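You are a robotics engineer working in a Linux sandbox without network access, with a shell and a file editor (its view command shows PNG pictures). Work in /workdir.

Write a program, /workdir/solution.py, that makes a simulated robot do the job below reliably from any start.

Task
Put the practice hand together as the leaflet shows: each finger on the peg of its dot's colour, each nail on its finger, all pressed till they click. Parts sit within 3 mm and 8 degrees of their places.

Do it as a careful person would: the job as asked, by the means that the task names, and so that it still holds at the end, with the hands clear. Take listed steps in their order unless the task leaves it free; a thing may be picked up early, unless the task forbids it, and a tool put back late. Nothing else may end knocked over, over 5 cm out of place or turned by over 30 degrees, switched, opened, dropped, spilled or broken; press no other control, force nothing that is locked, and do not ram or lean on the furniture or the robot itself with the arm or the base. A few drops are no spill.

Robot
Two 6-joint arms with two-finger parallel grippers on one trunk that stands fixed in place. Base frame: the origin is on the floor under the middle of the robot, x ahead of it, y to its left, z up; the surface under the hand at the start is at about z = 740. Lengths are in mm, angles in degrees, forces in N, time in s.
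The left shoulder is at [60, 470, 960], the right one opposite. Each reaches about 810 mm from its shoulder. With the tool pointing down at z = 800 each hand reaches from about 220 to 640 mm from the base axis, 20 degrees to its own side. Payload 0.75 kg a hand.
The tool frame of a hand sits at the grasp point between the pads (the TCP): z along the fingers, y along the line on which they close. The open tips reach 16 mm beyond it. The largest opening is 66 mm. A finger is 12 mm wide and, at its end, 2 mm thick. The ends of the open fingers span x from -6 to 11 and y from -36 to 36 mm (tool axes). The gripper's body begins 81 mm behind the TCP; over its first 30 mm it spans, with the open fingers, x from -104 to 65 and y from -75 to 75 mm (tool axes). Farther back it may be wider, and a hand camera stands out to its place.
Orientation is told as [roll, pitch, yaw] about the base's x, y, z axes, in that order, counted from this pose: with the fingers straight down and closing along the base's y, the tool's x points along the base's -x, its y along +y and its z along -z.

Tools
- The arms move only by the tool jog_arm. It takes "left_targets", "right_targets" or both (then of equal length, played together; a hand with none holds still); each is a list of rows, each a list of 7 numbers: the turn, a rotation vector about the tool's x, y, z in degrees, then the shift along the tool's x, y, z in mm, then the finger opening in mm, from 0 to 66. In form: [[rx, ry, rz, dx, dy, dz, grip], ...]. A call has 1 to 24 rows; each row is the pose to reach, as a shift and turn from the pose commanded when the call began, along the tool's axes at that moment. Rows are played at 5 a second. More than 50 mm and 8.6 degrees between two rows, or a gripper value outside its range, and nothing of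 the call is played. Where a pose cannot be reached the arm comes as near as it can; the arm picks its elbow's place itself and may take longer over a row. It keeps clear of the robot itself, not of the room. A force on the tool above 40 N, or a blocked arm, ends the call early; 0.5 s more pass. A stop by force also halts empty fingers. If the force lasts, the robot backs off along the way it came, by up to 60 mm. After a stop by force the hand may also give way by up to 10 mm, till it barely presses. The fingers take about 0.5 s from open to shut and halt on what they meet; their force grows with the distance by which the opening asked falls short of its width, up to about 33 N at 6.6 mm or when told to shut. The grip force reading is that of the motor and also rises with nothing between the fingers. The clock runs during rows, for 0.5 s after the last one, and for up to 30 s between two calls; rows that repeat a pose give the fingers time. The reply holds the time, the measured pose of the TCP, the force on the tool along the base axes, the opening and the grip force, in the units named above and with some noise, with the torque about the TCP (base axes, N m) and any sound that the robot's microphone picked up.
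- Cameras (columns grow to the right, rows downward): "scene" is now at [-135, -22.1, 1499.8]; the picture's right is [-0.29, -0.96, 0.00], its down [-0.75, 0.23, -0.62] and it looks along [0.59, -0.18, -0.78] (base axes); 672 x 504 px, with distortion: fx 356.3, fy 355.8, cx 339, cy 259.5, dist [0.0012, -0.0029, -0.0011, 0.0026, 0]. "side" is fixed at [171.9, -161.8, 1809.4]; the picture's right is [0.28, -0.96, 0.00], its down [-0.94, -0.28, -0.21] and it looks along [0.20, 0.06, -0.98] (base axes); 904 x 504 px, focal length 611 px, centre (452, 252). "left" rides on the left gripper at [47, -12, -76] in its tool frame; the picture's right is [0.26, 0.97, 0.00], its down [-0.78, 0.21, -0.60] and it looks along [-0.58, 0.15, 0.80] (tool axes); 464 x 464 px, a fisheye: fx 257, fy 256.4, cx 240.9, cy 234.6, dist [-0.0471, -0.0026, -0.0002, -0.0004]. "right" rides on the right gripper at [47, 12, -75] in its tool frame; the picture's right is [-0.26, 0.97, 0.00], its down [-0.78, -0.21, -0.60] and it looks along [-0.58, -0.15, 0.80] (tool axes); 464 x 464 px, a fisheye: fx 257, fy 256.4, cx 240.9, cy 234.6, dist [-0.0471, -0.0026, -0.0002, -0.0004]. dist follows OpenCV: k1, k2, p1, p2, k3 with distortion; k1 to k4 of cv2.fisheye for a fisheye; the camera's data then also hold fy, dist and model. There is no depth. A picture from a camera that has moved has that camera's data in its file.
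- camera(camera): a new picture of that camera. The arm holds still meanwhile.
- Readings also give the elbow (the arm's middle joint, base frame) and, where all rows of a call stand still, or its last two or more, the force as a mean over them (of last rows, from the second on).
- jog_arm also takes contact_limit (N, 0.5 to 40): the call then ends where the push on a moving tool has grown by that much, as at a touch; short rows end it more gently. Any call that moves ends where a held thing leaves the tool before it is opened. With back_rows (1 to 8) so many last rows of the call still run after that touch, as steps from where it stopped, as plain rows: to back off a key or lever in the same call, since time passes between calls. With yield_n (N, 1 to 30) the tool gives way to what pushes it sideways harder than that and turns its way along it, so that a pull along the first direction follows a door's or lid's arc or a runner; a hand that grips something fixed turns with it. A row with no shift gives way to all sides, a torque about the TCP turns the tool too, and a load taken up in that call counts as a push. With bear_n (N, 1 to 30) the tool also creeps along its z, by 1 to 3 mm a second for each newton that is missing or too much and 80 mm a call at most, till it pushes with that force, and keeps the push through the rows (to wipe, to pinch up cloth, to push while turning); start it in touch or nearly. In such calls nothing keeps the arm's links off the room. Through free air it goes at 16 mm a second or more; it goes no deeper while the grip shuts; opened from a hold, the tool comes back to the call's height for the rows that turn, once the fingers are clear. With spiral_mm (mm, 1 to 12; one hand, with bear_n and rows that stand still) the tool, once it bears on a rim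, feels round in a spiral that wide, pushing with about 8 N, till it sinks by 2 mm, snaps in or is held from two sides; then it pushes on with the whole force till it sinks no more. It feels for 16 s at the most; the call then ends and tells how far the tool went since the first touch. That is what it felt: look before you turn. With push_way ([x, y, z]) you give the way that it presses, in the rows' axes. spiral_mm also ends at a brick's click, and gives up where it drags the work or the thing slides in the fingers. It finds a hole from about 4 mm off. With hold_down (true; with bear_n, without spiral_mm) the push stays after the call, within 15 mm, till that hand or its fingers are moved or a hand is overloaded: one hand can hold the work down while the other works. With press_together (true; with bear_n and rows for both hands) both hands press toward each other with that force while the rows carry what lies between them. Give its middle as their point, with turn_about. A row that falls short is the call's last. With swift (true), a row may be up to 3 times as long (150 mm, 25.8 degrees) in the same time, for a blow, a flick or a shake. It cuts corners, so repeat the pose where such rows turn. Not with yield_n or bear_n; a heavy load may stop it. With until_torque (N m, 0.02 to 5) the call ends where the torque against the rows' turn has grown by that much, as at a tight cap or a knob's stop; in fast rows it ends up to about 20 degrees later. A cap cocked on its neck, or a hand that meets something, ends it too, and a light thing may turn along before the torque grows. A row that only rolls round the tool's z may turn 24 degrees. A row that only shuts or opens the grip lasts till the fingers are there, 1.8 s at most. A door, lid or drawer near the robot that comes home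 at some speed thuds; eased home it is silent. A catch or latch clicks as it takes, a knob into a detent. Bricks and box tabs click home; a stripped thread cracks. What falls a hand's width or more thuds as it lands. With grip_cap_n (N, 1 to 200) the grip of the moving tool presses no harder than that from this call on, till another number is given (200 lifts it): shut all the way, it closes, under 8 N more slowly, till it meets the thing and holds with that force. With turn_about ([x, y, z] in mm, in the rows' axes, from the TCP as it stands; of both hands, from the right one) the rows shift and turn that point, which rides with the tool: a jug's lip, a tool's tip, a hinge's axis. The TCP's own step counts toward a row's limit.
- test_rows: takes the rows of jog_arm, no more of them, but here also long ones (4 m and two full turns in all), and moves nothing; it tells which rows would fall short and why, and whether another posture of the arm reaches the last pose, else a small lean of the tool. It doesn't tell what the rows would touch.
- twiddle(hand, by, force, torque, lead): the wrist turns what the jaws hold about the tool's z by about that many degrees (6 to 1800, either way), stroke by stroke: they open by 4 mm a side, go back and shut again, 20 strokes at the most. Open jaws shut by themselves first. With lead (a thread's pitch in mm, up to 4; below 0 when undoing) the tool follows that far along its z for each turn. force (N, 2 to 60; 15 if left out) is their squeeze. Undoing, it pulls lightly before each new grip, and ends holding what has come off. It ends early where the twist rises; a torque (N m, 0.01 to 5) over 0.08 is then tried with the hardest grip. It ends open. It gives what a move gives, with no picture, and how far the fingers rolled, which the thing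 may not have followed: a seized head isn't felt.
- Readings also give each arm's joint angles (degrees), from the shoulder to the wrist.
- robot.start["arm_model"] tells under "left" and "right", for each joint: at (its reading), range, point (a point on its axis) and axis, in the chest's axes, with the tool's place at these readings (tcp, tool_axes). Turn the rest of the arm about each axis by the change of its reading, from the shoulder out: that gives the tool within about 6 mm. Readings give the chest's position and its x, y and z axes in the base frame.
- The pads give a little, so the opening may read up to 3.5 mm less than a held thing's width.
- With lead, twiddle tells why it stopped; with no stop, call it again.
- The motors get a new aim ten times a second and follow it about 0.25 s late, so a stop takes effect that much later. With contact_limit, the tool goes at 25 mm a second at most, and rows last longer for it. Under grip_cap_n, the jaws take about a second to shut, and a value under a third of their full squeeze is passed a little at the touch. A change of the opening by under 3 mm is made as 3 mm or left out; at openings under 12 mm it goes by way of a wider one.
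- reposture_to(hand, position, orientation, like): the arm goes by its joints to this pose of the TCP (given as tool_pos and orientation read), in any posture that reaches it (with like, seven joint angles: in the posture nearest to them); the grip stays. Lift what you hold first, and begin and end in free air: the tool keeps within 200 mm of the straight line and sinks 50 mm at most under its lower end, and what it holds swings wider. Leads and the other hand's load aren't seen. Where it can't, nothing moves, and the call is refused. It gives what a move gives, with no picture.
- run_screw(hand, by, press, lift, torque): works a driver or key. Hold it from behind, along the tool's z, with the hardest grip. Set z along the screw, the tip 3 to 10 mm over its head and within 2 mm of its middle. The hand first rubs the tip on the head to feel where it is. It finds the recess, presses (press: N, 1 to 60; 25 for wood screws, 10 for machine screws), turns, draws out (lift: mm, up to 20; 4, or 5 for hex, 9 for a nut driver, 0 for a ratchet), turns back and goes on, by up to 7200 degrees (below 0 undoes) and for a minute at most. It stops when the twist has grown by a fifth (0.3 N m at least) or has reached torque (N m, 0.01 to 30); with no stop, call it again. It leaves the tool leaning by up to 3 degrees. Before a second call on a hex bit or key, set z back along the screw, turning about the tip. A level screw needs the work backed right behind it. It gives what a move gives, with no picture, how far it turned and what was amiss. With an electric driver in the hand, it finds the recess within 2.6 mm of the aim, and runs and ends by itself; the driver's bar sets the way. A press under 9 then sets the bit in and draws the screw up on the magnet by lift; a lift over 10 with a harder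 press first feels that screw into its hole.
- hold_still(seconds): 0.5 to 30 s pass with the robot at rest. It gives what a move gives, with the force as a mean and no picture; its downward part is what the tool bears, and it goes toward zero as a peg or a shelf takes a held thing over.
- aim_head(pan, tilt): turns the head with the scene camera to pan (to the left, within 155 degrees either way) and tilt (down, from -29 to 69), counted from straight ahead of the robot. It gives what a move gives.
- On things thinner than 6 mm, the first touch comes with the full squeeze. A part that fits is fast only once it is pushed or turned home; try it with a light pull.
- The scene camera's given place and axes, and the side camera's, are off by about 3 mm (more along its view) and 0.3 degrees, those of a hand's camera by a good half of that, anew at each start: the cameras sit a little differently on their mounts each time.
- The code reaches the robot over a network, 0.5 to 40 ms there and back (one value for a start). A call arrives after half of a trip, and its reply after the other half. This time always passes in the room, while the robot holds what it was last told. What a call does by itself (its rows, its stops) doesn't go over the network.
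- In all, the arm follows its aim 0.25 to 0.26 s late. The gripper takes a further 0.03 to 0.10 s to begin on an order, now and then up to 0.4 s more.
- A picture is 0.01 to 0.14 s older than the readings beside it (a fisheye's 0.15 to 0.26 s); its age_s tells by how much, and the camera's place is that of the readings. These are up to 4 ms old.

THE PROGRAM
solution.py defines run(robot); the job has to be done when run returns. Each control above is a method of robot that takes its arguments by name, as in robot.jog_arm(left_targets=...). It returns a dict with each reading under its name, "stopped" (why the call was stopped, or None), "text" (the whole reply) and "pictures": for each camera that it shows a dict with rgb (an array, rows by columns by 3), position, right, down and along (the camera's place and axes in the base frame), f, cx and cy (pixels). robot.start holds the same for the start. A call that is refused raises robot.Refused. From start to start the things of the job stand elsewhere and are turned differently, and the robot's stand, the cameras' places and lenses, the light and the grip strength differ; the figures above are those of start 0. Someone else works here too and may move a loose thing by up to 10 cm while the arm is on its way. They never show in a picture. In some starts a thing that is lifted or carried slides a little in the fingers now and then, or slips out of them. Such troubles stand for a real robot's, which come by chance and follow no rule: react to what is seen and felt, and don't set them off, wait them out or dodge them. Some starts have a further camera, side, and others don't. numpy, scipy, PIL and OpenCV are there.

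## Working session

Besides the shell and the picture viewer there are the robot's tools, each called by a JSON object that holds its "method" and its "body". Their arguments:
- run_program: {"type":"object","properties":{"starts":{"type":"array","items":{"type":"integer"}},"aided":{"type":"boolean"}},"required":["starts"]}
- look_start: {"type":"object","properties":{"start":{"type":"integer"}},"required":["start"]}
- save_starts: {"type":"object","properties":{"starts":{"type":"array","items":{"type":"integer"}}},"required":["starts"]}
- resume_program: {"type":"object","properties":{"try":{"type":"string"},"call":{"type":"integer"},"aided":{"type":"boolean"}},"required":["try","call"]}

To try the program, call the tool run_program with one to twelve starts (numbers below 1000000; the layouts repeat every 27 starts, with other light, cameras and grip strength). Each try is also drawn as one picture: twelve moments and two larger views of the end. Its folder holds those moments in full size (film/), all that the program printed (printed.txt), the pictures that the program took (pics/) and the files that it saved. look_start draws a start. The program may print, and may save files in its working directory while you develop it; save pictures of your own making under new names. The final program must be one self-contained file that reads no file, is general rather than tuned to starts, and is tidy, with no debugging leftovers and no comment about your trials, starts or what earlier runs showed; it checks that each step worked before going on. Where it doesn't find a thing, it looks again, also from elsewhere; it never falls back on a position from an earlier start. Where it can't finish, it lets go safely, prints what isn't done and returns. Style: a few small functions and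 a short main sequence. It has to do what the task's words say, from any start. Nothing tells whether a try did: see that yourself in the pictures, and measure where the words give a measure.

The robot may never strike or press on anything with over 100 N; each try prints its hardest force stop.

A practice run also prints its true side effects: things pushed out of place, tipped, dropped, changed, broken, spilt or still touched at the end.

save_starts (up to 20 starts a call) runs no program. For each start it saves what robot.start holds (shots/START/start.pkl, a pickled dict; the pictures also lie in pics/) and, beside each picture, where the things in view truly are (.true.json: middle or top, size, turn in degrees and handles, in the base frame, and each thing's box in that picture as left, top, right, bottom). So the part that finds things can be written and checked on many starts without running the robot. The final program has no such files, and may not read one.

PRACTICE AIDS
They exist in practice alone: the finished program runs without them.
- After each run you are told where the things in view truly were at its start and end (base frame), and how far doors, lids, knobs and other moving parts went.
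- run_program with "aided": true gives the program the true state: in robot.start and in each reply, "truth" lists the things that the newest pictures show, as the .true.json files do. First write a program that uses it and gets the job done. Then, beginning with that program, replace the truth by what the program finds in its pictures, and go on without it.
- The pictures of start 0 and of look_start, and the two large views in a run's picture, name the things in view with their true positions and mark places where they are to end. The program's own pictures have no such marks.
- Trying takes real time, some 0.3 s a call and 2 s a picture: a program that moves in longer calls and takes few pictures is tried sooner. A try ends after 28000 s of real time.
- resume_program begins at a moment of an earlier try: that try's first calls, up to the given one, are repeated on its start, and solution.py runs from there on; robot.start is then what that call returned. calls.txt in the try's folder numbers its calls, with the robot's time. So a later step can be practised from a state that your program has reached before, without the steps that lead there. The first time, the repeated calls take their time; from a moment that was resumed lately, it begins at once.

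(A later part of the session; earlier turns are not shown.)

```bash
cd /workdir && sed -n 420,860p solution.py
```

```text
            best = np.clip(best + fall[rows[:, None], best[:, None] + (-1, 0, 1)].argmax(1) - 1, 1, len(steps) - 2)
        before, peak, after = (fall[rows, best + k] for k in (-1, 0, 1))
        finer = np.clip(.5 * (before - after) / np.minimum(before - 2 * peak + after, -1e-6), -1, 1)
        return steps[best] + .5 * finer, (peak >= np.maximum(before, after)) & (peak > 5)

    def gauge(self, shape, pose, reach):
        """Seek edges along a shape's outline: the number of its points, and how far a pose misses their edges."""
        points, pixels, normals, colours = self.outline(shape, pose)
        if len(points) < 12:
            return 0, None
        camera, (offsets, clear) = inv(self.pose), self.edges(pixels, normals, colours, reach)

        def misses(trial):
            return (((self.project(place(camera @ trial, points)) - pixels) * normals).sum(1) - offsets)[clear]

        return len(points), misses

    def fit(self, shape, guess, doubt, reaches=(6, 4, 3, 2, 2), also=()):
        """The pose that lays a shape's outline on the picture, and the share of the outline that agrees.

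        `doubt` tells how far the guess may be off along and about each axis, `reaches` how many pixels
        from the outline edges are sought in each round, `also` which other views have to agree.
        """
        pose, firmness = guess, np.diag(1 / np.square(doubt))
        nudges = [twist(*row) for row in np.eye(6) * .01]
        for reach in reaches:
            counts, gauges = zip(*(view.gauge(shape, pose, reach) for view in (self, *also)))
            if not all(counts):
                return guess, 0.0

            def misses(trial):
                return np.concatenate([gauge(trial) for gauge in gauges])

            for round_ in range(4):
                miss = misses(pose)
                slope = np.array([misses(pose @ nudge) - miss for nudge in nudges]) / .01
                weighted = slope / (1 + (miss / max(.4, reach / (3 + 2 * round_))) ** 2)
                pull = weighted @ miss + firmness @ untwist(inv(guess) @ pose)
                pose = pose @ twist(*-np.linalg.solve(weighted @ slope.T + firmness, pull))
        return pose, (np.abs(misses(pose)) < 1).sum() / sum(counts)

    def agreement(self, shape, pose):
        """For each point of a shape's outline, how closely it lies on an edge."""
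        _, pixels, normals, colours = self.outline(shape, pose, 1.5)
        if len(pixels) < 24:
            return np.zeros(1)
        offsets, clear = self.edges(pixels, normals, colours, 2)
        return np.exp(-(offsets / .45) ** 2) * clear

    def search(self, shape, guess, span, turns=(0,), step=1.5):
        """The best of a grid of level poses round a guess."""
        grid = np.arange(-span, span + .1, step)
        shifts = at_height(np.array(list(itertools.product(grid, grid))), 0)
        soft = cv2.GaussianBlur(self.image, (0, 0), 1.5)
        middle = corners_of(shape).mean(0)
        best = (-np.inf, guess)
        for turn in turns:
            pose = guess @ twist(*middle, rz=turn) @ twist(*-middle)
            points, _, normals, colours = self.outline(shape, pose, 7)
            if len(points):
                pixels = self.pixels(place(pose, points + shifts[:, None]))
                fall = self.look_up(pixels - 2.5 * normals, soft) - self.look_up(pixels + 2.5 * normals, soft)
                score = np.clip((fall * colours).sum(2), -10, 25).sum(1) / (len(points) + 10)
                if score.max() > best[0]:
                    best = score.max(), pose @ twist(*shifts[score.argmax()])
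        return best[1]


# ------------------------------------------------------------------ moving

class Link:
    """The robot's controls. It counts the parts heard to click in, less those heard to come loose."""

    def __init__(self, robot):
        self.robot, self.start, self.clicks = robot, robot.start, 0

    def call(self, control, **arguments):
        """Use a control and listen; its reply."""
        try:
            reply = getattr(self.robot, control)(**arguments)
        except self.robot.Refused as refusal:
            raise Trouble("refused: %s" % refusal)
        sounds = " ".join(line for line in reply["text"].splitlines() if line.startswith("heard"))
        self.clicks += sounds.count("snap") - sounds.count("pop")
        return reply

    def picture(self, camera):
        return View(self.call("camera", camera=camera)["pictures"][camera])


class Arm:
    """One arm: its kinematics, the errors of its joint readings and the slack of its joints."""

    JOINTS = [0, 1, 3, 4, 5, 6]  # the readings of the joints that move
    STIFFNESS = np.array([260, 260, 315, 85, 85, 85]) * 1000 * np.radians(1) ** 2  # N mm for a degree squared
    MOST_TRIM = np.array([1, 1.3, 1.3, 3, 2, 3])

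    def __init__(self, link, name):
        self.link, self.name = link, name
        start, model = link.start, link.start["arm_model"][name]
        chest = frame(start["chest axes"], start["chest position"])
        self.zero = np.array(model["at"])[self.JOINTS]
        self.limits = np.array(model["range"])[self.JOINTS].T
        self.points = place(chest, model["point"])[self.JOINTS]
        self.axes = unit(np.array(model["axis"])[self.JOINTS] @ chest[:3, :3].T)
        self.home = chest @ frame(model["tool_axes"], model["tcp"])
        self.shoulder = self.points[1]
        self.read(start)
        self.aim, self.grip = self.q, 66.0
        self.mount = inv(self.forward(self.q)) @ View(start["pictures"][name]).pose
        self.offset, self.trim, self.slack = np.zeros(6), np.zeros(6), np.array([.13, .1, .03, .13, .2, .13])
        self.hold = None  # the pose of a held part in the tool frame
        self.calibrated = False
        self.relax()

    def forward(self, q, slopes=False):
        """The tool's pose at these joint angles; with slopes, also how it changes with each."""
        pose, points, axes = np.eye(4), [], []
        for point, axis, angle in zip(self.points, self.axes, q - self.zero):
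            points.append(place(pose, point))
            axes.append(pose[:3, :3] @ axis)
            turn = twist(*point, *axis * angle)
            turn[:3, 3] = place(turn, -point)
            pose = pose @ turn
        pose = pose @ self.home
        if slopes:
            return pose, np.c_[np.radians(np.cross(axes, pose[:3, 3] - points)), axes].T
        return pose

    def solve(self, goal, q=None):
        """Joint angles for a pose; without a first guess, those of the elbow-up posture."""
        if q is None:
            wrist = place(goal, (0, 0, -200)) - self.shoulder
            bearing = np.degrees(np.arctan2(wrist[1], wrist[0])) * self.axes[0, 2]
            q = np.array([bearing, 20, 80, 0, 80, wrap(bearing - heading(goal @ DOWN) * self.axes[0, 2])])
        scale = np.array([1, 1, 1, 3.5, 3.5, 3.5])
        for _ in range(40):
            pose, slope = self.forward(q, True)
            error = np.r_[goal[:3, 3] - pose[:3, 3], untwist(goal @ inv(pose))[3:]] * scale
            if norm(error) < 1e-3:
                break
            slope = slope * scale[:, None]
            step = np.linalg.solve(slope.T @ slope + 1e-3 * np.eye(6), slope.T @ error)
            q = q + step * min(1, 20 / np.abs(step).max())
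        return q

    def read(self, reply):
        self.reply = reply
        pose = twist(*reply[self.name + "_tool_pos"])
        pose[:3, :3] = Rotation.from_euler("xyz", reply[self.name + "_orientation"], degrees=True).as_matrix()
        self.q = self.solve(pose @ DOWN, np.array(reply[self.name + "_joint angles"])[self.JOINTS])
        self.width = reply[self.name + "_gripper_width"]
        self.force = np.array(reply[self.name + "_force"])

    @property
    def pose(self):
        """Where the tool truly is."""
        return self.forward(self.q + self.offset)

    def play(self, aims, rest=1):
        """Send the motors through these joint angles, the tool going straight from one to the next."""
        path, last = [], self.aim
        for aim in aims:
            a, b = self.forward(last)[:3, 3], self.forward(aim)[:3, 3]
            turn = max(norm(self.forward(q, True)[1][3:] @ (aim - last)) for q in np.linspace(last, aim, 3))
            count = int(max(norm(b - a) / 46, turn / 8)) + 1
            for share in np.arange(1, count + 1) / count:
                path.append(self.forward(last + (aim - last) * share))
                path[-1][:3, 3] = a + (b - a) * share
            last = aim
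        path += path[-1:] * rest
        for k in range(0, len(path), 24):
            poses, origin = path[k:k + 24], inv(self.forward(self.aim))
            if not self.jog([np.roll(untwist(origin @ pose), 3) for pose in poses]):
                return False
            self.aim = self.solve(poses[-1], self.q)
        return True

    def jog(self, rows, **options):
        """Play rows; whether they ran to their end."""
        targets = [[*map(float, row), float(self.grip)] for row in rows]
        self.read(self.link.call("jog_arm", **{self.name + "_targets": targets}, **options))
        stopped = self.reply["stopped"]
        if stopped or options:
            self.aim = self.q
            self.relax()
        if self.hold is not None and self.width < 3:
            self.hold = None
            raise Slip(self.pose[:2, 3])
        return not stopped

    def stretch(self, pose):
        """The distance from the shoulder to the wrist."""
        return norm(pose[..., :3, 3] - 200 * pose[..., :3, 2] - self.shoulder, axis=-1)

    def reaches(self, pose, spare=0):
        """Whether a pose lies comfortably inside the arm's range, with so much to spare."""
        if not 200 + spare < self.stretch(pose) < STRETCH:
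            return False
        q = self.solve(pose)
        leeway = np.minimum(q - self.limits[0], self.limits[1] - q) - spare
        return (norm(untwist(inv(pose) @ self.forward(q))) < .1 and q[4] > 20 and abs(q[3]) < 70
                and (leeway > (5, 3, 5, 10, 10, 15)).all())

    def drawn_in(self, pose):
        """A pose, brought nearer to the shoulder if it is out of reach."""
        out = place(pose, (0, 0, -200)) - self.shoulder
        excess = max(0, norm(out[:2]) - np.sqrt(STRETCH ** 2 - out[2] ** 2))
        return twist(*-unit(out[:2]) * excess) @ pose

    def joints_for(self, goal):
        """The joint readings at which the tool truly has this pose."""
        near = norm(untwist(inv(self.pose) @ goal)[3:]) < 20 and norm(self.pose[:3, 3] - goal[:3, 3]) < 100
        q = self.solve(goal, self.q + self.offset if near else None)
        if norm(untwist(inv(goal) @ self.forward(q))) > .1 or q[2] < 8:
            raise Trouble("a pose is out of reach")
        return q - self.offset

    def bearing(self, q, force):
        """The turn of each motor's aim that adds an upward force at the tool."""
        return self.forward(q, True)[1][2] * force / self.STIFFNESS

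    def lead(self, q, way=0):
        """How far the motors have to aim beyond the joints to bear the arm, and to move each joint a given way."""
        sag = self.bearing(q, 10.6) * (1, 1, 1, .3, .3, .3)
        return sag + self.trim + way * (self.slack + .62 * np.abs(sag))

    def move(self, goal, pace=99.0, last=1.0, via=(), touching=False):
        """Go straight to a pose, taking up the joints' slack first; pace and last step in degrees a row."""
        stations = [self.q] + [self.joints_for(pose) for pose in via]
        start, q = stations[-1], self.joints_for(goal)
        way = np.clip((q - start) / .1, -1, 1)
        aims = [station + self.lead(station) for station in stations[1:] for _ in range(2)]
        taut = start + self.lead(start, way)
        aims += list(np.linspace(aims[-1] if via else self.aim, taut, 4 if pace < 2 else 2)[1:])
        total = left = np.abs(q - start).max() + 1e-6
        while left > 0:
            left = max(0, left - min(pace, max(last, .45 * left)))
            station = q - (q - start) * left / total
            aims.append(station + self.lead(station, way))
        if not self.play(aims):
            raise Trouble("the %s arm met something" % self.name)
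        if "out of reach" in self.reply["text"]:
            self.aim = self.q + self.lead(self.q)
        elif last < 1 and not touching:
            self.learn(np.clip(q - self.q, -1.5, 1.5) * (np.abs(q - start) > .1), way)

    def learn(self, short, way):
        """Adjust the motors' lead to how far the joints fell short; the more briskly, the farther that is."""
        fine = short.clip(-.5, .5)
        self.trim = np.clip(self.trim + .2 * fine + .6 * (short - fine), -self.MOST_TRIM, self.MOST_TRIM)
        self.slack = np.clip(self.slack + .15 * way * fine, -.2, .5)

    def has_strayed(self, goal):
        """Whether the motors' aim is farther from where it should be than the trim can make good."""
        short = self.joints_for(goal) - self.q
        return (np.maximum(np.abs(short + self.trim), np.abs(self.trim) + .3) > self.MOST_TRIM).any()

    def creep(self, goal, within=.5):
        """Move slowly, again and again, till the jaws' tips are in place or blocked; how far off they stay."""
        miss = np.inf
        for allowance in (1, 1, 1, 1, 1.5, 2, 2, 2.5, 2.5, 3, 3, 3, None):
            before, miss = miss, (place(self.pose, (0, 0, TIP_Z)) - place(goal, (0, 0, TIP_Z))) * (1, 1, .6)
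            done = not allowance or norm(miss) < within * allowance and norm(untwist(inv(goal) @ self.pose)[3:]) < 1
            if done or norm(miss) > 4 and norm(miss - before) < .5:
                return norm(miss)
            self.move(goal, .6, .12)

    def press(self, forces, due=np.inf):
        """Push straight down, harder and harder, till the count of clicks that is due is reached."""
        start = self.aim
        for force in forces:
            steady = self.play([start + self.bearing(self.q, less - force) for less in (3, 0)], 2)
            if self.link.clicks >= due or not steady:
                break
        self.play([self.q + self.lead(self.q)])

    def feel(self):
        """Bear down lightly and feel round for a hole."""
        self.jog(np.zeros((3, 6)), bear_n=7, spiral_mm=3)

    def relax(self):
        """Aim the motors at where the arm is."""
        aim = self.q + self.lead(self.q)
        pose = self.forward(aim) @ DOWN
        turn = Rotation.from_matrix(pose[:3, :3]).as_euler("xyz", degrees=True)
        self.read(self.link.call("reposture_to", hand=self.name, position=pose[:3, 3].tolist(),
                                 orientation=turn.tolist(), like=list(self.reply[self.name + "_joint angles"])))
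        self.aim = aim

    def rise(self, height):
        self.move(twist(z=height) @ self.pose, .6, .2, touching=True)

    def open(self, width):
        self.grip = width
        if not self.jog(np.zeros((4, 6))):
            raise Trouble("the jaws met something")

    def look(self):
        """A picture from this hand's camera."""
        view = self.link.picture(self.name)
        view.pose = self.pose @ self.mount
        view.hiding = moved(jaw_shape(self.width), self.pose)
        return view

    def find_jaws(self):
        """Correct the camera's place on the hand by where its picture shows the jaws."""
        view = self.look()
        view.hiding = []
        tool, share = view.fit(jaw_shape(self.width, -GREY), self.pose, (2, 2, 2, .1, .1, .1), (14, 10, 6, 3, 2))
        if share > .5:
            self.mount = inv(tool) @ view.pose


# ----------------------------------------------------------------- finding

STEP = 2.0
GRID = np.stack(np.meshgrid(np.arange(120, 860, STEP), np.arange(-900, 480, STEP), indexing="ij"), -1)


def cells(points):
    """The rows and columns of the grid that some points lie over."""
    index = np.rint((points[..., :2] - GRID[0, 0]) / STEP).astype(int).clip(0, np.subtract(GRID.shape[:2], 1))
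    return index[..., 0], index[..., 1]


def relief(shape):
    """The height of a shape's top, all over the table."""
    heights = np.full(GRID.shape[:2], TABLE, np.float32)
    for z, k in sorted((z, k) for k, piece in enumerate(shape) for z in np.unique(piece.corners[:, 2].round())):
        upper = shape[k].corners[shape[k].corners[:, 2] > z - 2.5]
        hull = cv2.convexHull(np.column_stack(cells(upper)[::-1]).astype(np.int32))
        cv2.fillConvexPoly(heights, hull, max(z, TABLE))
    return heights


def grown(heights, margin):
    return cv2.dilate(heights, cv2.getStructuringElement(cv2.MORPH_ELLIPSE, (2 * round(margin / STEP) + 1,) * 2))


def clearance(heights, points, spare=10):
    """How far some points stay above a relief, if they keep so much to spare round the platform's edge."""
    at_platform = (points[..., 0] < PLATFORM + spare) & (np.abs(points[..., 2] - 807) < 30 + min(15, 1.5 * spare))
    return np.where(at_platform, -99, points[..., 2] - heights[cells(points)]).min(-1)


def seen_at(name):
    """The height at which a loose part is sought."""
    return 9 if name in FINGERS else 4


def flatten(view, heights):
    """A picture laid out on the grid."""
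    points = place(inv(view.pose), np.dstack([GRID, heights]))
    pixels = view.project(points)
    return view.look_up(pixels) * view.in_sight(points, pixels)[..., None]


def coloured_like(name, flat):
    """Where a flat picture has a part's colour."""
    (red, green, blue), light = flat.transpose(2, 0, 1), flat.mean(2)
    if name in FINGERS:
        return (red - blue > .22 * light + 6) & (green > blue)
    distances = {other: norm(flat / (light[..., None] + 1) - colour, axis=2) for other, colour in COLOURS.items()}
    nearest = distances[name] <= np.min(list(distances.values()), 0)
    if name == "white":
        around = cv2.medianBlur(light.clip(0, 255).astype(np.uint8), 25)
        return nearest & (light - around > np.maximum(.15 * around, 16))
    return nearest & (light > 20)


def oblongs(mask, length, width, share):
    """The places where a mask fills a share of an oblong of this size, the clearest first."""
    square = at_height(np.array(list(itertools.product(np.arange(-30, 31) * STEP, repeat=2))), 0)
    scores = []
    for turn in range(0, 180, 6):
        out = (np.abs(place(twist(rz=-turn), square)[:, :2]) - (length / 2, width / 2)).max(1).reshape(61, 61)
        inner, ring = out < 0, (out > 2) & (out < 8)
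        scores.append(cv2.filter2D(mask.astype(np.float32), -1, inner / inner.sum() - ring / ring.sum()))
    best, found = np.max(scores, 0), []
    for i, j in sorted(np.argwhere((best == grown(best, 10)) & (best > share)), key=lambda cell: -best[tuple(cell)]):
        spot = twist(*GRID[i, j], rz=6 * np.argmax([score[i, j] for score in scores]))
        if not any((np.abs((inv(other) @ spot)[:2, 3]) < (length * .6, width * .7)).all() for other in found):
            found.append(spot)
    return found


def rectangle(light, depth, width):
    """Where a map best steps up into a rectangle on all four sides: the steps' geometric mean, and the pose."""
    best = (-np.inf, None)
    a, b = round(depth / STEP / 2), round(width / STEP / 2)
    for turn in range(-60, 61, 3):
        warp = cv2.getRotationMatrix2D(np.array(light.shape[::-1]) / 2, -turn, 1) + [[0, 0, 0], [0, 0, 150]]
        turned = cv2.warpAffine(light, warp, (light.shape[1], light.shape[0] + 300), borderMode=cv2.BORDER_REPLICATE)
        bands = (cv2.blur(turned, (2 * b - 5, 3)), a, 0), (cv2.blur(turned, (3, 2 * a - 5)), b, 1)
        steps = [np.roll(band, side * (half - 3), axis) - np.roll(band, side * (half + 3), axis)
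                 for band, half, axis in bands for side in (1, -1)]
        _, step, _, cell = cv2.minMaxLoc(np.clip(steps, 0, None).prod(0) ** .25)
        if step > best[0]:
            cell = cv2.invertAffineTransform(warp) @ (*cell, 1)
            best = step, twist(*GRID[0, 0] + cell[::-1] * STEP, TABLE, rz=turn)
    return best


def leaflet_foot(light):
    """The middle of the standing leaflet's front edge; x points behind it."""
    mask = cv2.morphologyEx(((light > 1.3) & (GRID[..., 0] > 450)).astype(np.uint8), cv2.MORPH_CLOSE, np.ones((3, 3)))
    borders = cv2.findContours(mask, cv2.RETR_EXTERNAL, cv2.CHAIN_APPROX_NONE)[0]
    for border in sorted(borders, key=cv2.contourArea, reverse=True):
        patch = GRID[border[:, 0, 1], border[:, 0, 0]]
        left, right = (patch[(patch @ (-1.5, side)).argmax()] for side in (1, -1))
        if 350 < norm(left - right) < 480:
            return twist(*(left + right) / 2, TABLE, rz=np.degrees(np.arctan2(*(left - right) * (-1, 1))))
    return None


# --------------------------------------------------------------- the bench

CRUISE = TABLE + 85
# for looking at the base: height, swing round it, lean of the tool
STANCES = [(130, -25, twist()), (90, 15, twist(rz=15)), (90, -80, twist(rz=-15)), (90, -25, twist(ry=12)),
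           (150, 0, twist()), (110, -50, twist(rz=-8)), (120, 10, twist(rz=8))]


class Bench:
    """The two arms, and what is known of the things on the table."""

    def __init__(self, robot):
        self.link = Link(robot)
        self.right, self.left = Arm(self.link, "right"), Arm(self.link, "left")
        self.base = self.holder = self.leaflet = None  # their poses
        self.overview = None  # the newest picture of the whole table
        self.rack = None  # the order of the nails on the holder
        self.loose = []  # spots where fingers lie
        self.last_seen = {}  # where each part was when it was last seen, laid down or lost
        self.mounted = {}  # the pose on the base of each part that is fitted
        self.attempt, self.random = 0, np.random.default_rng(0)
        self.right.find_jaws()
        self.left.find_jaws()

    def chance(self):
```

```bash
cd /workdir && sed -n 860,1260p solution.py
```

```text
    def chance(self):
        """A little noise for choices, so that one that has failed is not made again and again."""
        return self.random.uniform(0, .4 * self.attempt)

    def survey(self):
        """Find everything roughly with the head's camera, the arms out of its way."""
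        self.park(self.left)
        self.park(self.right)
        for pan, tilt in ((-15, 52), (-30, 46), (0, 58), (-22, 54)):
            self.link.call("aim_head", pan=pan, tilt=tilt)
            view = self.link.picture("scene")
            flat = flatten(view, relief([]) + 9)
            skin = grown(coloured_like("ring", flat).astype(np.uint8), 4) > 0
            flat /= np.median(flat[60:240, 200:550].mean(2))
            self.leaflet = leaflet_foot(flat.mean(2))
            flat[(self.depth_behind_leaflet(GRID) > 0) | (GRID[..., 0] < PLATFORM)] = 1
            plate = rectangle(-np.clip(flat.mean(2), .4, .9), 250, 250)[1]
            base, share = view.fit(self.hand(), plate @ twist(z=PLATE), (6, 6, .1, .1, .1, 3), (3, 2, 2))
            flat[skin | (grown(relief(moved(BASE, base)), 4) > TABLE)] = 1
            contrast, strip = rectangle(np.clip(2 * flat.max(2) - flat.min(2), .6, 1.6), 52, 210)
            if share > .6 and contrast > .19:
                self.base, self.holder, self.overview = level(base), strip @ twist(z=29), view
                self.loose = self.spots_like("ring", view)
                return
        raise Trouble("the hand's base or the nail holder is not to be seen")

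    def depth_behind_leaflet(self, points):
        """How far some points lie behind the leaflet's foot; below zero in front of it."""
        if self.leaflet is None:
            return np.full(points.shape[:-1], -np.inf)
        local = (points[..., :2] - self.leaflet[:2, 3]) @ self.leaflet[:2, :2]
        return np.where(np.abs(local[..., 1]) < 300 + local[..., 0].clip(0), local[..., 0], -np.inf)

    def hand(self):
        """The shape of the base with the parts that are on it by now."""
        return BASE + [piece for name, pose in self.mounted.items()
                       for piece in moved(SHAPES[name], pose, 1 + (name in NAILS))]

    def seat(self, name):
        """Where a part belongs; a nail's place follows its finger, which has some play on its peg."""
        if name in FINGERS:
            return self.base @ SEATS[name]
        finger = NAILS[name][0]
        return self.base @ self.mounted.get(finger, SEATS[finger]) @ seat_on_finger(name)

    def nail_holder(self, rack):
        return holder_shape([None if name in self.mounted or name in self.last_seen else name for name in rack])

    def standing(self):
        """The shapes of the hand and of the nail holder, where they stand."""
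        return moved(self.hand(), level(self.base)) + moved(self.nail_holder(self.rack or NAILS), self.holder)

    def room(self, but=(np.inf, np.inf)):
        """The relief of all that is on the table, but for the finger that lies at a given point."""
        fingers = [Piece([place(spot, oblong(47, 12, 19, 8))]) for spot in self.loose if norm(spot[:2, 3] - but) > 22]
        leaflet = TABLE + np.clip(2.75 * (self.depth_behind_leaflet(GRID) + 15), 0, 290)
        return np.maximum(relief(self.standing() + fingers), leaflet)

    def spots_like(self, name, view):
        """Where a picture shows something of a part's colour and size, the clearest first."""
        floor = cv2.medianBlur(relief(self.standing()), 5)
        heights = floor + seen_at(name)
        mask = coloured_like(name, flatten(view, heights)) & (self.depth_behind_leaflet(GRID) < 0)
        if name in FINGERS:
            mask[mask] = ~view.covers(self.standing()[1:], np.dstack([GRID, heights])[mask], 6)
        spots = oblongs(mask, *np.ptp(corners_of(SHAPES[name]), axis=0)[:2], .25 if name in FINGERS else .12)
        return [twist(z=floor[cells(spot[:2, 3])]) @ spot for spot in spots]

    def aloft(self, arm, pose):
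        """A pose near this one where the hand has room to turn, whatever it holds."""
        pose = twist(z=max(0, CRUISE + 90 * (1 + pose[2, 2]) - pose[2, 3])) @ pose
        if pose[2, 3] < 900:
            pose[0, 3] = max(pose[0, 3], 262)
        depth = self.depth_behind_leaflet(pose[:3, 3])
        if depth > -80:
            pose[:3, 3] -= self.leaflet[:3, 0] * (depth + 80)
        return arm.drawn_in(pose)

    def travel(self, arm, goal):
        """Go to a pose over the top of everything."""
        ends = [(pose, self.aloft(arm, pose)) for pose in (arm.pose, goal)]
        arm.move(goal, last=2, via=[above for pose, above in ends if norm(above - pose) > 3])
        if arm.has_strayed(goal):
            arm.trim = np.zeros(6)
            arm.relax()
            arm.move(goal)

    def park(self, arm):
        spot = twist(230, arm.shoulder[1] * 1.55, 1040) @ DOWN
        if norm(arm.pose[:3, 3] - spot[:3, 3]) > 40:
            self.travel(arm, spot)

    def use(self, arm):
        """Get an arm ready for work, the other one out of its way."""
        self.park(self.left if arm is self.right else self.right)
        if not arm.calibrated:
            self.calibrate(arm)
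        return arm

    def lookout(self, arm, target, height=120, swing=0, back=80):
        """A pose in reach from which the hand camera sees a point on the table."""
        spot = target[:2] - twist(rz=swing)[:2, :2] @ unit(target[:2] - arm.shoulder[:2]) * back
        spot = self.aloft(arm, twist(*spot, TABLE + height) @ DOWN)[:3, 3]
        return twist(*spot, rz=np.degrees(np.arctan2(*(target[:2] - spot[:2])[::-1]))) @ DOWN

    def look_at(self, spot, *stance):
        """A close picture of a spot, by the hand that can get there."""
        arm = self.use(self.right if norm(spot - self.right.shoulder[:2]) < 680 else self.left)
        arm.grip = 66
        self.travel(arm, self.lookout(arm, spot, *stance))
        return arm.look()

    def calibrate(self, arm):
        """Find the errors of an arm's joint readings by looking at the base from several sides."""
        seen, prior = [], np.r_[np.zeros(6), self.base[:2, 3], heading(self.base)]

        def base_of(x):
            return twist(*x[6:8], TABLE + PLATE, rz=x[8])

        def misfit(x):
            misses = [untwist(inv(base_of(x)) @ arm.forward(q + x[:6]) @ arm.mount @ base) for q, base in seen]
            return np.r_[(x - prior) / (1, 1, 1, 4, 4, 4, 4, 4, 1), np.ravel(misses / np.repeat([.5, .15], 3))]

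        x = prior
        for height, swing, lean in STANCES:
            pose = self.lookout(arm, self.base[:3, 3], height + 20 * self.chance(), swing, 65) @ lean
            self.travel(arm, arm.drawn_in(pose))
            view = arm.look()
            guess = view.search(self.hand(), base_of(x), 12 if seen else 39, (-8, -4, 0, 4, 8), 3)
            found, share = max((view.fit(self.hand(), guess, (10, 10, 10, 4, 4, 6), (*reaches, 3, 2, 2))
                                for reaches in ((14, 10, 8, 5), (7, 5, 4))), key=lambda fit: fit[1])
            if share > .65:
                seen.append((arm.q, inv(view.pose) @ found))
                best = least_squares(misfit, x, loss="soft_l1")
                x, arm.offset = best.x, best.x[:6]
            if len(seen) == 4:
                break
        if len(seen) < 4 or np.abs(best.fun[9:]).max() > 8:
            raise Trouble("the views of the base do not agree")
        arm.calibrated, self.base = True, base_of(x)


# ------------------------------------------------------- looking for the parts

SWEEP = [np.array((x, y)) for x in (330, 180, 480, 620) for y in range(280, -760, -130)]


def middle_of(name, pose):
    return place(pose, corners_of(SHAPES[name]).mean(0))[:2]


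def settled(pose):
    """A fitted pose, made level and set on the table or the plate if it is nearly so."""
    floor = TABLE + PLATE * (pose[2, 3] > TABLE + PLATE / 2)
    return level(twist(z=floor - pose[2, 3]) @ pose) if tilt(pose) < 6 and abs(floor - pose[2, 3]) < 4 else pose


def read_dot(bench, view, spot):
    """The name and pose of the finger that lies face up at a spot, or None twice."""
    found = [(45, None, None)]
    for name, turn in itertools.product((name for name in FINGERS if name not in bench.mounted), (0, 180)):
        guess = view.search(SHAPES[name], spot @ twist(rz=turn) @ lying(name), 14, (-4, 0, 4), 2)
        pose, share = view.fit(SHAPES[name], guess, (6, 6, 2, .3, .3, 8), (8, 6, 4, 2, 2))
        if share > .72 and view.shows(FINGERS[name][4], place(pose, DOT)):
            found.append((view.agreement(SHAPES[name], pose).sum(), name, level(pose)))
    return max(found, key=first)[1:]


def weigh(view, name, rest, guess):
    """Fit a part that lies in a given way: how well that agrees with the picture, the way, and the spot."""
    shape = moved(loose_shape(name), rest)
    doubt = (6, 6, 4, 12, 5, 8) if name in FINGERS else (5, 5, 2, 3, 3, 12)
    spot = view.fit(shape, guess, doubt, (8, 6, 4, 2, 2))[0]
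    return (view.agreement(shape, spot) - .3).sum(), rest, spot


def weigh_all(view, name, spot):
    """The best fits of a part at a spot, of all the ways that it can lie and be turned."""
    ray, fits = view.pose[:3, 3] - spot[:3, 3], []
    for rest, turn in itertools.product(rests(name), range(0, 360, 180 if name in FINGERS else 45)):
        height = place(rest, corners_of(SHAPES[name]).mean(0))[2] - seen_at(name)
        fits.append(weigh(view, name, rest, twist(*ray[:2] * height / ray[2]) @ spot @ twist(rz=turn)))
    return sorted(fits, key=first, reverse=True)[:16]


def weigh_leaning(before, view, name, guess):
    """Like weigh, for a part that may lean on something: its attitude comes from a second view."""
    pose = view.fit(loose_shape(name), guess, (8, 8, 8, 30, 30, 30), (14, 10, 8, 6, 4, 3, 2, 2), [before])[0]
    rest = lying(name, bank(pose), -np.degrees(np.arcsin(pose[2, 0])))
    score, rest, spot = weigh(before, name, rest, pose @ inv(rest))
    return score - 12, rest, spot


def examine(bench, name, before, fits, swing):
    """Take a second look from another side at what may be a fallen part; its name and pose, or None twice."""
    view = bench.look_at(fits[0][2][:2, 3], 85, swing + (45 if swing < 30 else -45), 40)
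    with contextlib.suppress(Trouble):
        find_hand(bench, view, 8)
    if name in FINGERS:
        view.hiding += bench.standing()[1:]
        face_up = read_dot(bench, view, level(fits[0][2]))
        if face_up[0]:
            return face_up
    found = []
    for score, rest, spot in fits + [weigh_leaning(before, view, name, spot @ rest) for _, rest, spot in fits]:
        more, _, spot = weigh(view, name, rest, spot)
        on_a_corner = abs(np.sin(np.radians(2 * bank(spot @ rest)))) * (name in FINGERS)
        found.append(((score + more) * (1 - on_a_corner / 4), settled(spot) @ rest))
    score, pose = max(found, key=first)
    if name in FINGERS and tilt(pose) < 25 and not view.shows(FINGERS[name][4], place(pose, DOT)):
        return None, None
    return (name, pose) if score > (40 if name in FINGERS else 20) else (None, None)


def likely_spots(bench, name):
    """Where to look for a part first: where it was last, then at what the head's camera saw."""
    spots = [spot[:2, 3] for spot in bench.spots_like(name, bench.overview)[:8]]
    if name in bench.last_seen:
        last = bench.last_seen[name]
        spots = sorted(spots, key=lambda spot: norm(spot - last))
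        return spots if spots and norm(spots[0] - last) < 40 else [last] + spots
    return sorted(spots, key=lambda spot: any(norm(spot - other) < 25 for other in bench.last_seen.values()))


def scan(bench, name, targets, swing):
    """Look at some spots from close by till a part is found, however it lies; its pose, or None."""
    done = []
    while targets and len(done) < 50:
        target, *targets = targets
        if any(norm(target - spot) < 15 for spot in done) or bench.depth_behind_leaflet(target) > 20:
            continue
        done.append(target)
        view = bench.look_at(target, 120, swing)
        if name in FINGERS:
            view.hiding += bench.standing()[1:]
        for spot in sorted(bench.spots_like(name, view), key=lambda spot: norm(spot[:2, 3] - target))[:16]:
            away = norm(spot[:2, 3] - target)
            if away > 170:
                break
            found, pose = read_dot(bench, view, spot) if name in FINGERS else (None, None)
            if found is None:
                fits = weigh_all(view, name, spot)
                if fits[0][0] < (8 if name in FINGERS else 9 if name == "white" else 5):
                    continue
                if away > 35:
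                    targets.insert(len(targets) * (name in FINGERS), spot[:2, 3])
                else:
                    found, pose = examine(bench, name, view, fits, swing)
            if pose is not None:
                bench.last_seen[found] = middle_of(found, pose)
                done.append(bench.last_seen[found])
                if found == name:
                    return pose
    return None


def locate(bench, name):
    """Find a loose part: at the likely spots, there again from other sides, then all over the table."""
    spots = likely_spots(bench, name)
    for targets, swing in ((spots, 0), (spots[:2], 65), (spots[:2], -65), (SWEEP, 0)):
        pose = scan(bench, name, targets, swing + (0, -25, 25)[bench.attempt % 3])
        if pose is not None:
            return pose
    raise Trouble("it is not to be seen")


def refit(view, name, pose, span):
    """Correct a loose part's pose from a close view; it keeps its attitude unless another fits much better."""
    attitude = inv(level(pose)) @ pose
    shape = moved(loose_shape(name), attitude)
    kept, share = view.fit(shape, view.search(shape, level(pose), span, (-4, 0, 4)), (5, 5, 2, .3, .3, 5))
    tilted, tilted_share = view.fit(shape, kept, (5, 5, 8, 4, 8, 5), (10, 6, 4, 3, 2, 2))
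    if max(share, tilted_share) < .42:
        raise Trouble("it is not where it was")
    return (tilted if name in FINGERS and tilted_share > share + .15 else level(kept)) @ attitude


def find_holder(bench, view, span=0):
    """Correct the holder's pose from a close view, and learn the order of the nails on it."""
    holder, rack = bench.holder, bench.rack
    if span:
        holder = view.search(holder_shape(())[:1], holder, span, (-4, 0, 4), 2)
    if rack is None:
        seen = [view.colours(place(holder @ post, NAIL_TOP)) for post in POSTS]
        mismatch, rack = min((sum(colours[name] for colours, name in zip(seen, rack)), rack)
                             for rack in itertools.permutations(NAILS))
        if mismatch > 1.1:
            raise Trouble("the nails do not show on the holder")
    shape = bench.nail_holder(rack)
    holder, share = view.fit(shape, view.search(shape, holder, 4, (-2, 0, 2), 1), (5, 5, 4 if span else 1, .3, .3, 3))
    if share < .6:
        raise Trouble("the nail holder is not where it was")
    bench.holder, bench.rack = level(holder), rack


def find_hand(bench, view, span=0):
    """Correct the base's pose from a close view."""
    hand, base = bench.hand(), bench.base
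    if span:
        base = view.fit(hand, view.search(hand, base, span, (-3, 0, 3), 2), (5, 5, 4, .3, .3, 3), (8, 6, 4, 3))[0]
    base, share = view.fit(hand, level(base), (2, 2, 2, .2, .2, .6))
    if share < .6:
        raise Trouble("the base is not where it was")
    bench.base = base


def find_play(bench, view, finger):
    """Note how far a finger is turned on its peg."""
    peg = twist(-ROOT_TO_PEG)
    pose, share = view.fit(moved(SHAPES[finger], inv(peg)), bench.base @ bench.mounted[finger] @ peg,
                           (.3, .3, .1, .1, .1, 1.5), (6, 4, 3, 2))
    if share > .55:
        slot = place(inv(bench.seat(finger) @ peg) @ pose, (ROOT_TO_PEG + TIP_TO_SLOT - FINGERS[finger][0], 0, 0))
        bench.mounted[finger] = SEATS[finger] @ peg @ twist(rz=np.degrees(slot[1] / slot[0])) @ inv(peg)


# ------------------------------------------------------------ taking the parts

def grip_at(along, height, turn=0, pitch=0, roll=0):
    """The tool's pose in a part's frame, the tips of the jaws at a given place."""
    return twist(along, 0, height, rz=turn) @ twist(ry=pitch) @ twist(rx=roll) @ twist(PAD_X, 0, TIP_Z) @ DOWN


# cost; the tool in the part's frame, before and after the jaws have squared the part; the jaws' opening
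Grip = collections.namedtuple("Grip", "cost open shut opening")
FITTING = {**dict.fromkeys(FINGERS, Grip(0, grip_at(-28, 2.8), grip_at(-28, 2.8), 30)),
           **dict.fromkeys(NAILS, Grip(0, grip_at(-1, -1), grip_at(-1, -1), 28))}
# the arm and the grip for moving a part; the spot that it goes to; the tool's pose for letting go
Relay = collections.namedtuple("Relay", "arm grip spot release")
SPOTS = np.array([twist(x, y, rz=turn) for x in range(260, 590, 20) for y in range(-740, 300, 20)
                  for turn in range(0, 360, 30)])


def is_ready(bench, name, pose):
    """Whether the right hand can take a part that lies so in the grip that it is fitted with."""
    grip, tool = FITTING[name], pose @ FITTING[name].open
    room = clearance(bench.room(middle_of(name, pose)), place(tool, gripper_points(grip.opening)))
    return abs(bank(pose)) < 9 and tilt(pose) < 32 and room > 0 and bench.right.reaches(tool)


def holds_on(name, pose):
    """Where a part can be held: cost, the point, the jaws' turn and skew, how far they reach past it, the width."""
    skews = (0, 15, -15, 30, -30)
    if name in FINGERS:
        length = FINGERS[name][0]
        return [(cost, place(pose, (along, 0, 7.8)), turn, skew, 5, 20) for turn in (0, 180) for skew in skews
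                for cost, along in ((0, -.45 * length), (.5, -15), (.6, 22 - length))]
    steep, leaning = abs(pose[2, 0]) > .55, abs(pose[2, 1]) > .26
    point = place(pose, (-5 + 5 * steep * pose[2, 0], 0, 1)) + .7 * UP
    return ([(1 + 10 * steep, point, turn, 0, depth, 27.3) for turn in (90, -90) for depth in (5, 3.3)]
            + [(10 * leaning, point, turn, skew, 3.5, 17) for turn in (0, 180) for skew in skews])


def grips_on(bench, name, pose):
    """The grips on a loose part that have room; the straighter and deeper, the cheaper."""
    room, grips = bench.room(middle_of(name, pose)) + (.7 if name in FINGERS else 0), []
    ways = itertools.product(holds_on(name, pose), (0, 15, -15, 30, -30, -41, 45), (0, 8, -8, 16, -16), (10, 5))
    for (cost, point, turn, skew, depth, width), pitch, roll, play in ways:
        opening, anchor = width + play + abs(skew) / 4, twist(*point, rz=heading(pose))
        tool, shut = (anchor @ grip_at(0, 0, turn + k * skew, pitch, roll) @ twist(z=depth) for k in (1, 0))
        points = place(tool, gripper_points(opening))
        lift = twist(z=max(0, -clearance(room, points, 3)))
        bite = TIP_Z - (inv(lift @ tool) @ anchor)[2, 3]
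        if name in FINGERS:
            askew = (bank(pose) - (-roll if turn else roll) + 45) % 90 - 45
            shut = anchor @ twist(rx=askew) @ inv(anchor) @ shut
        if bite > 1.5:
            cost += abs(pitch) / 25 + abs(roll) / 8 + abs(skew) / 15 + (play < 10) * 2.5 + max(0, 4 - bite) / 2
            cost += 20 * (clearance(room, place(lift, points)) < -1)
            grips.append(Grip(cost + bench.chance(), inv(pose) @ lift @ tool, inv(pose) @ lift @ shut, opening))
    return grips


def better_lies(name, pose):
    """Ways to let go of a part so that it comes to lie face up, or nearer to that, with their costs.

    A finger that is far from that is stood on its tip, leaning so that it sinks on to its underside.
    """
    now, rolls = abs(bank(pose)), (20, 42) if name in FINGERS else (45, 70, 80, 90)
    return [(0, lying(name, 0, -9 * (name in NAILS))), (8 + now / 12, lying(name, bank(pose))),
            *((roll / 12, lying(name, side * roll)) for roll in rolls for side in (1, -1) if roll < now - 22),
            *((lean / 10, twist(-17) @ lying(name, 0, -lean)) for lean in (58, 66) if name in FINGERS and now > 60)]


def good_spots(bench, name, pose, room):
    """Free level places where the right hand can take a part well, the nearest first.

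    A fallen part goes some way off and well inside the arm's range, where there is more choice of grips.
    """
    spots, grip, rest = SPOTS.copy(), FITTING[name], rests(name)[0]
    stretch, away = (560, 0) if tilt(pose) < 60 else (480, bench.random.uniform(40, 120))
    spots = spots[bench.right.stretch(twist(z=TABLE) @ spots @ rest @ grip.open) < stretch]
    spots[:, 2, 3] = room[cells(spots[:, :2, 3])]
    spine = cells(place(spots, [(x * np.ptp(corners_of(SHAPES[name])[:, 0]), 0, 0) for x in (-.45, -.2, 0, .2, .45)]))
    even = (grown(room, 22)[spine].max(1) + grown(-room, 16)[spine].max(1) < 1) & (spots[:, 2, 3] < TABLE + PLATE + 4)
    spots = spots[even]
    spots = spots[clearance(grown(room, 10), place(spots @ rest @ grip.open, gripper_points(grip.opening)), 20) > 0]
    turns = np.degrees(np.arctan2(spots[:, 1, 0], spots[:, 0, 0]))
    distance = norm(np.c_[spots[:, :2, 3] - middle_of(name, pose), wrap(turns - heading(pose)) / 2], axis=1)
    return spots[np.argsort(np.abs(distance - away) + 10 * (spots[:, 2, 3] - TABLE))]
```

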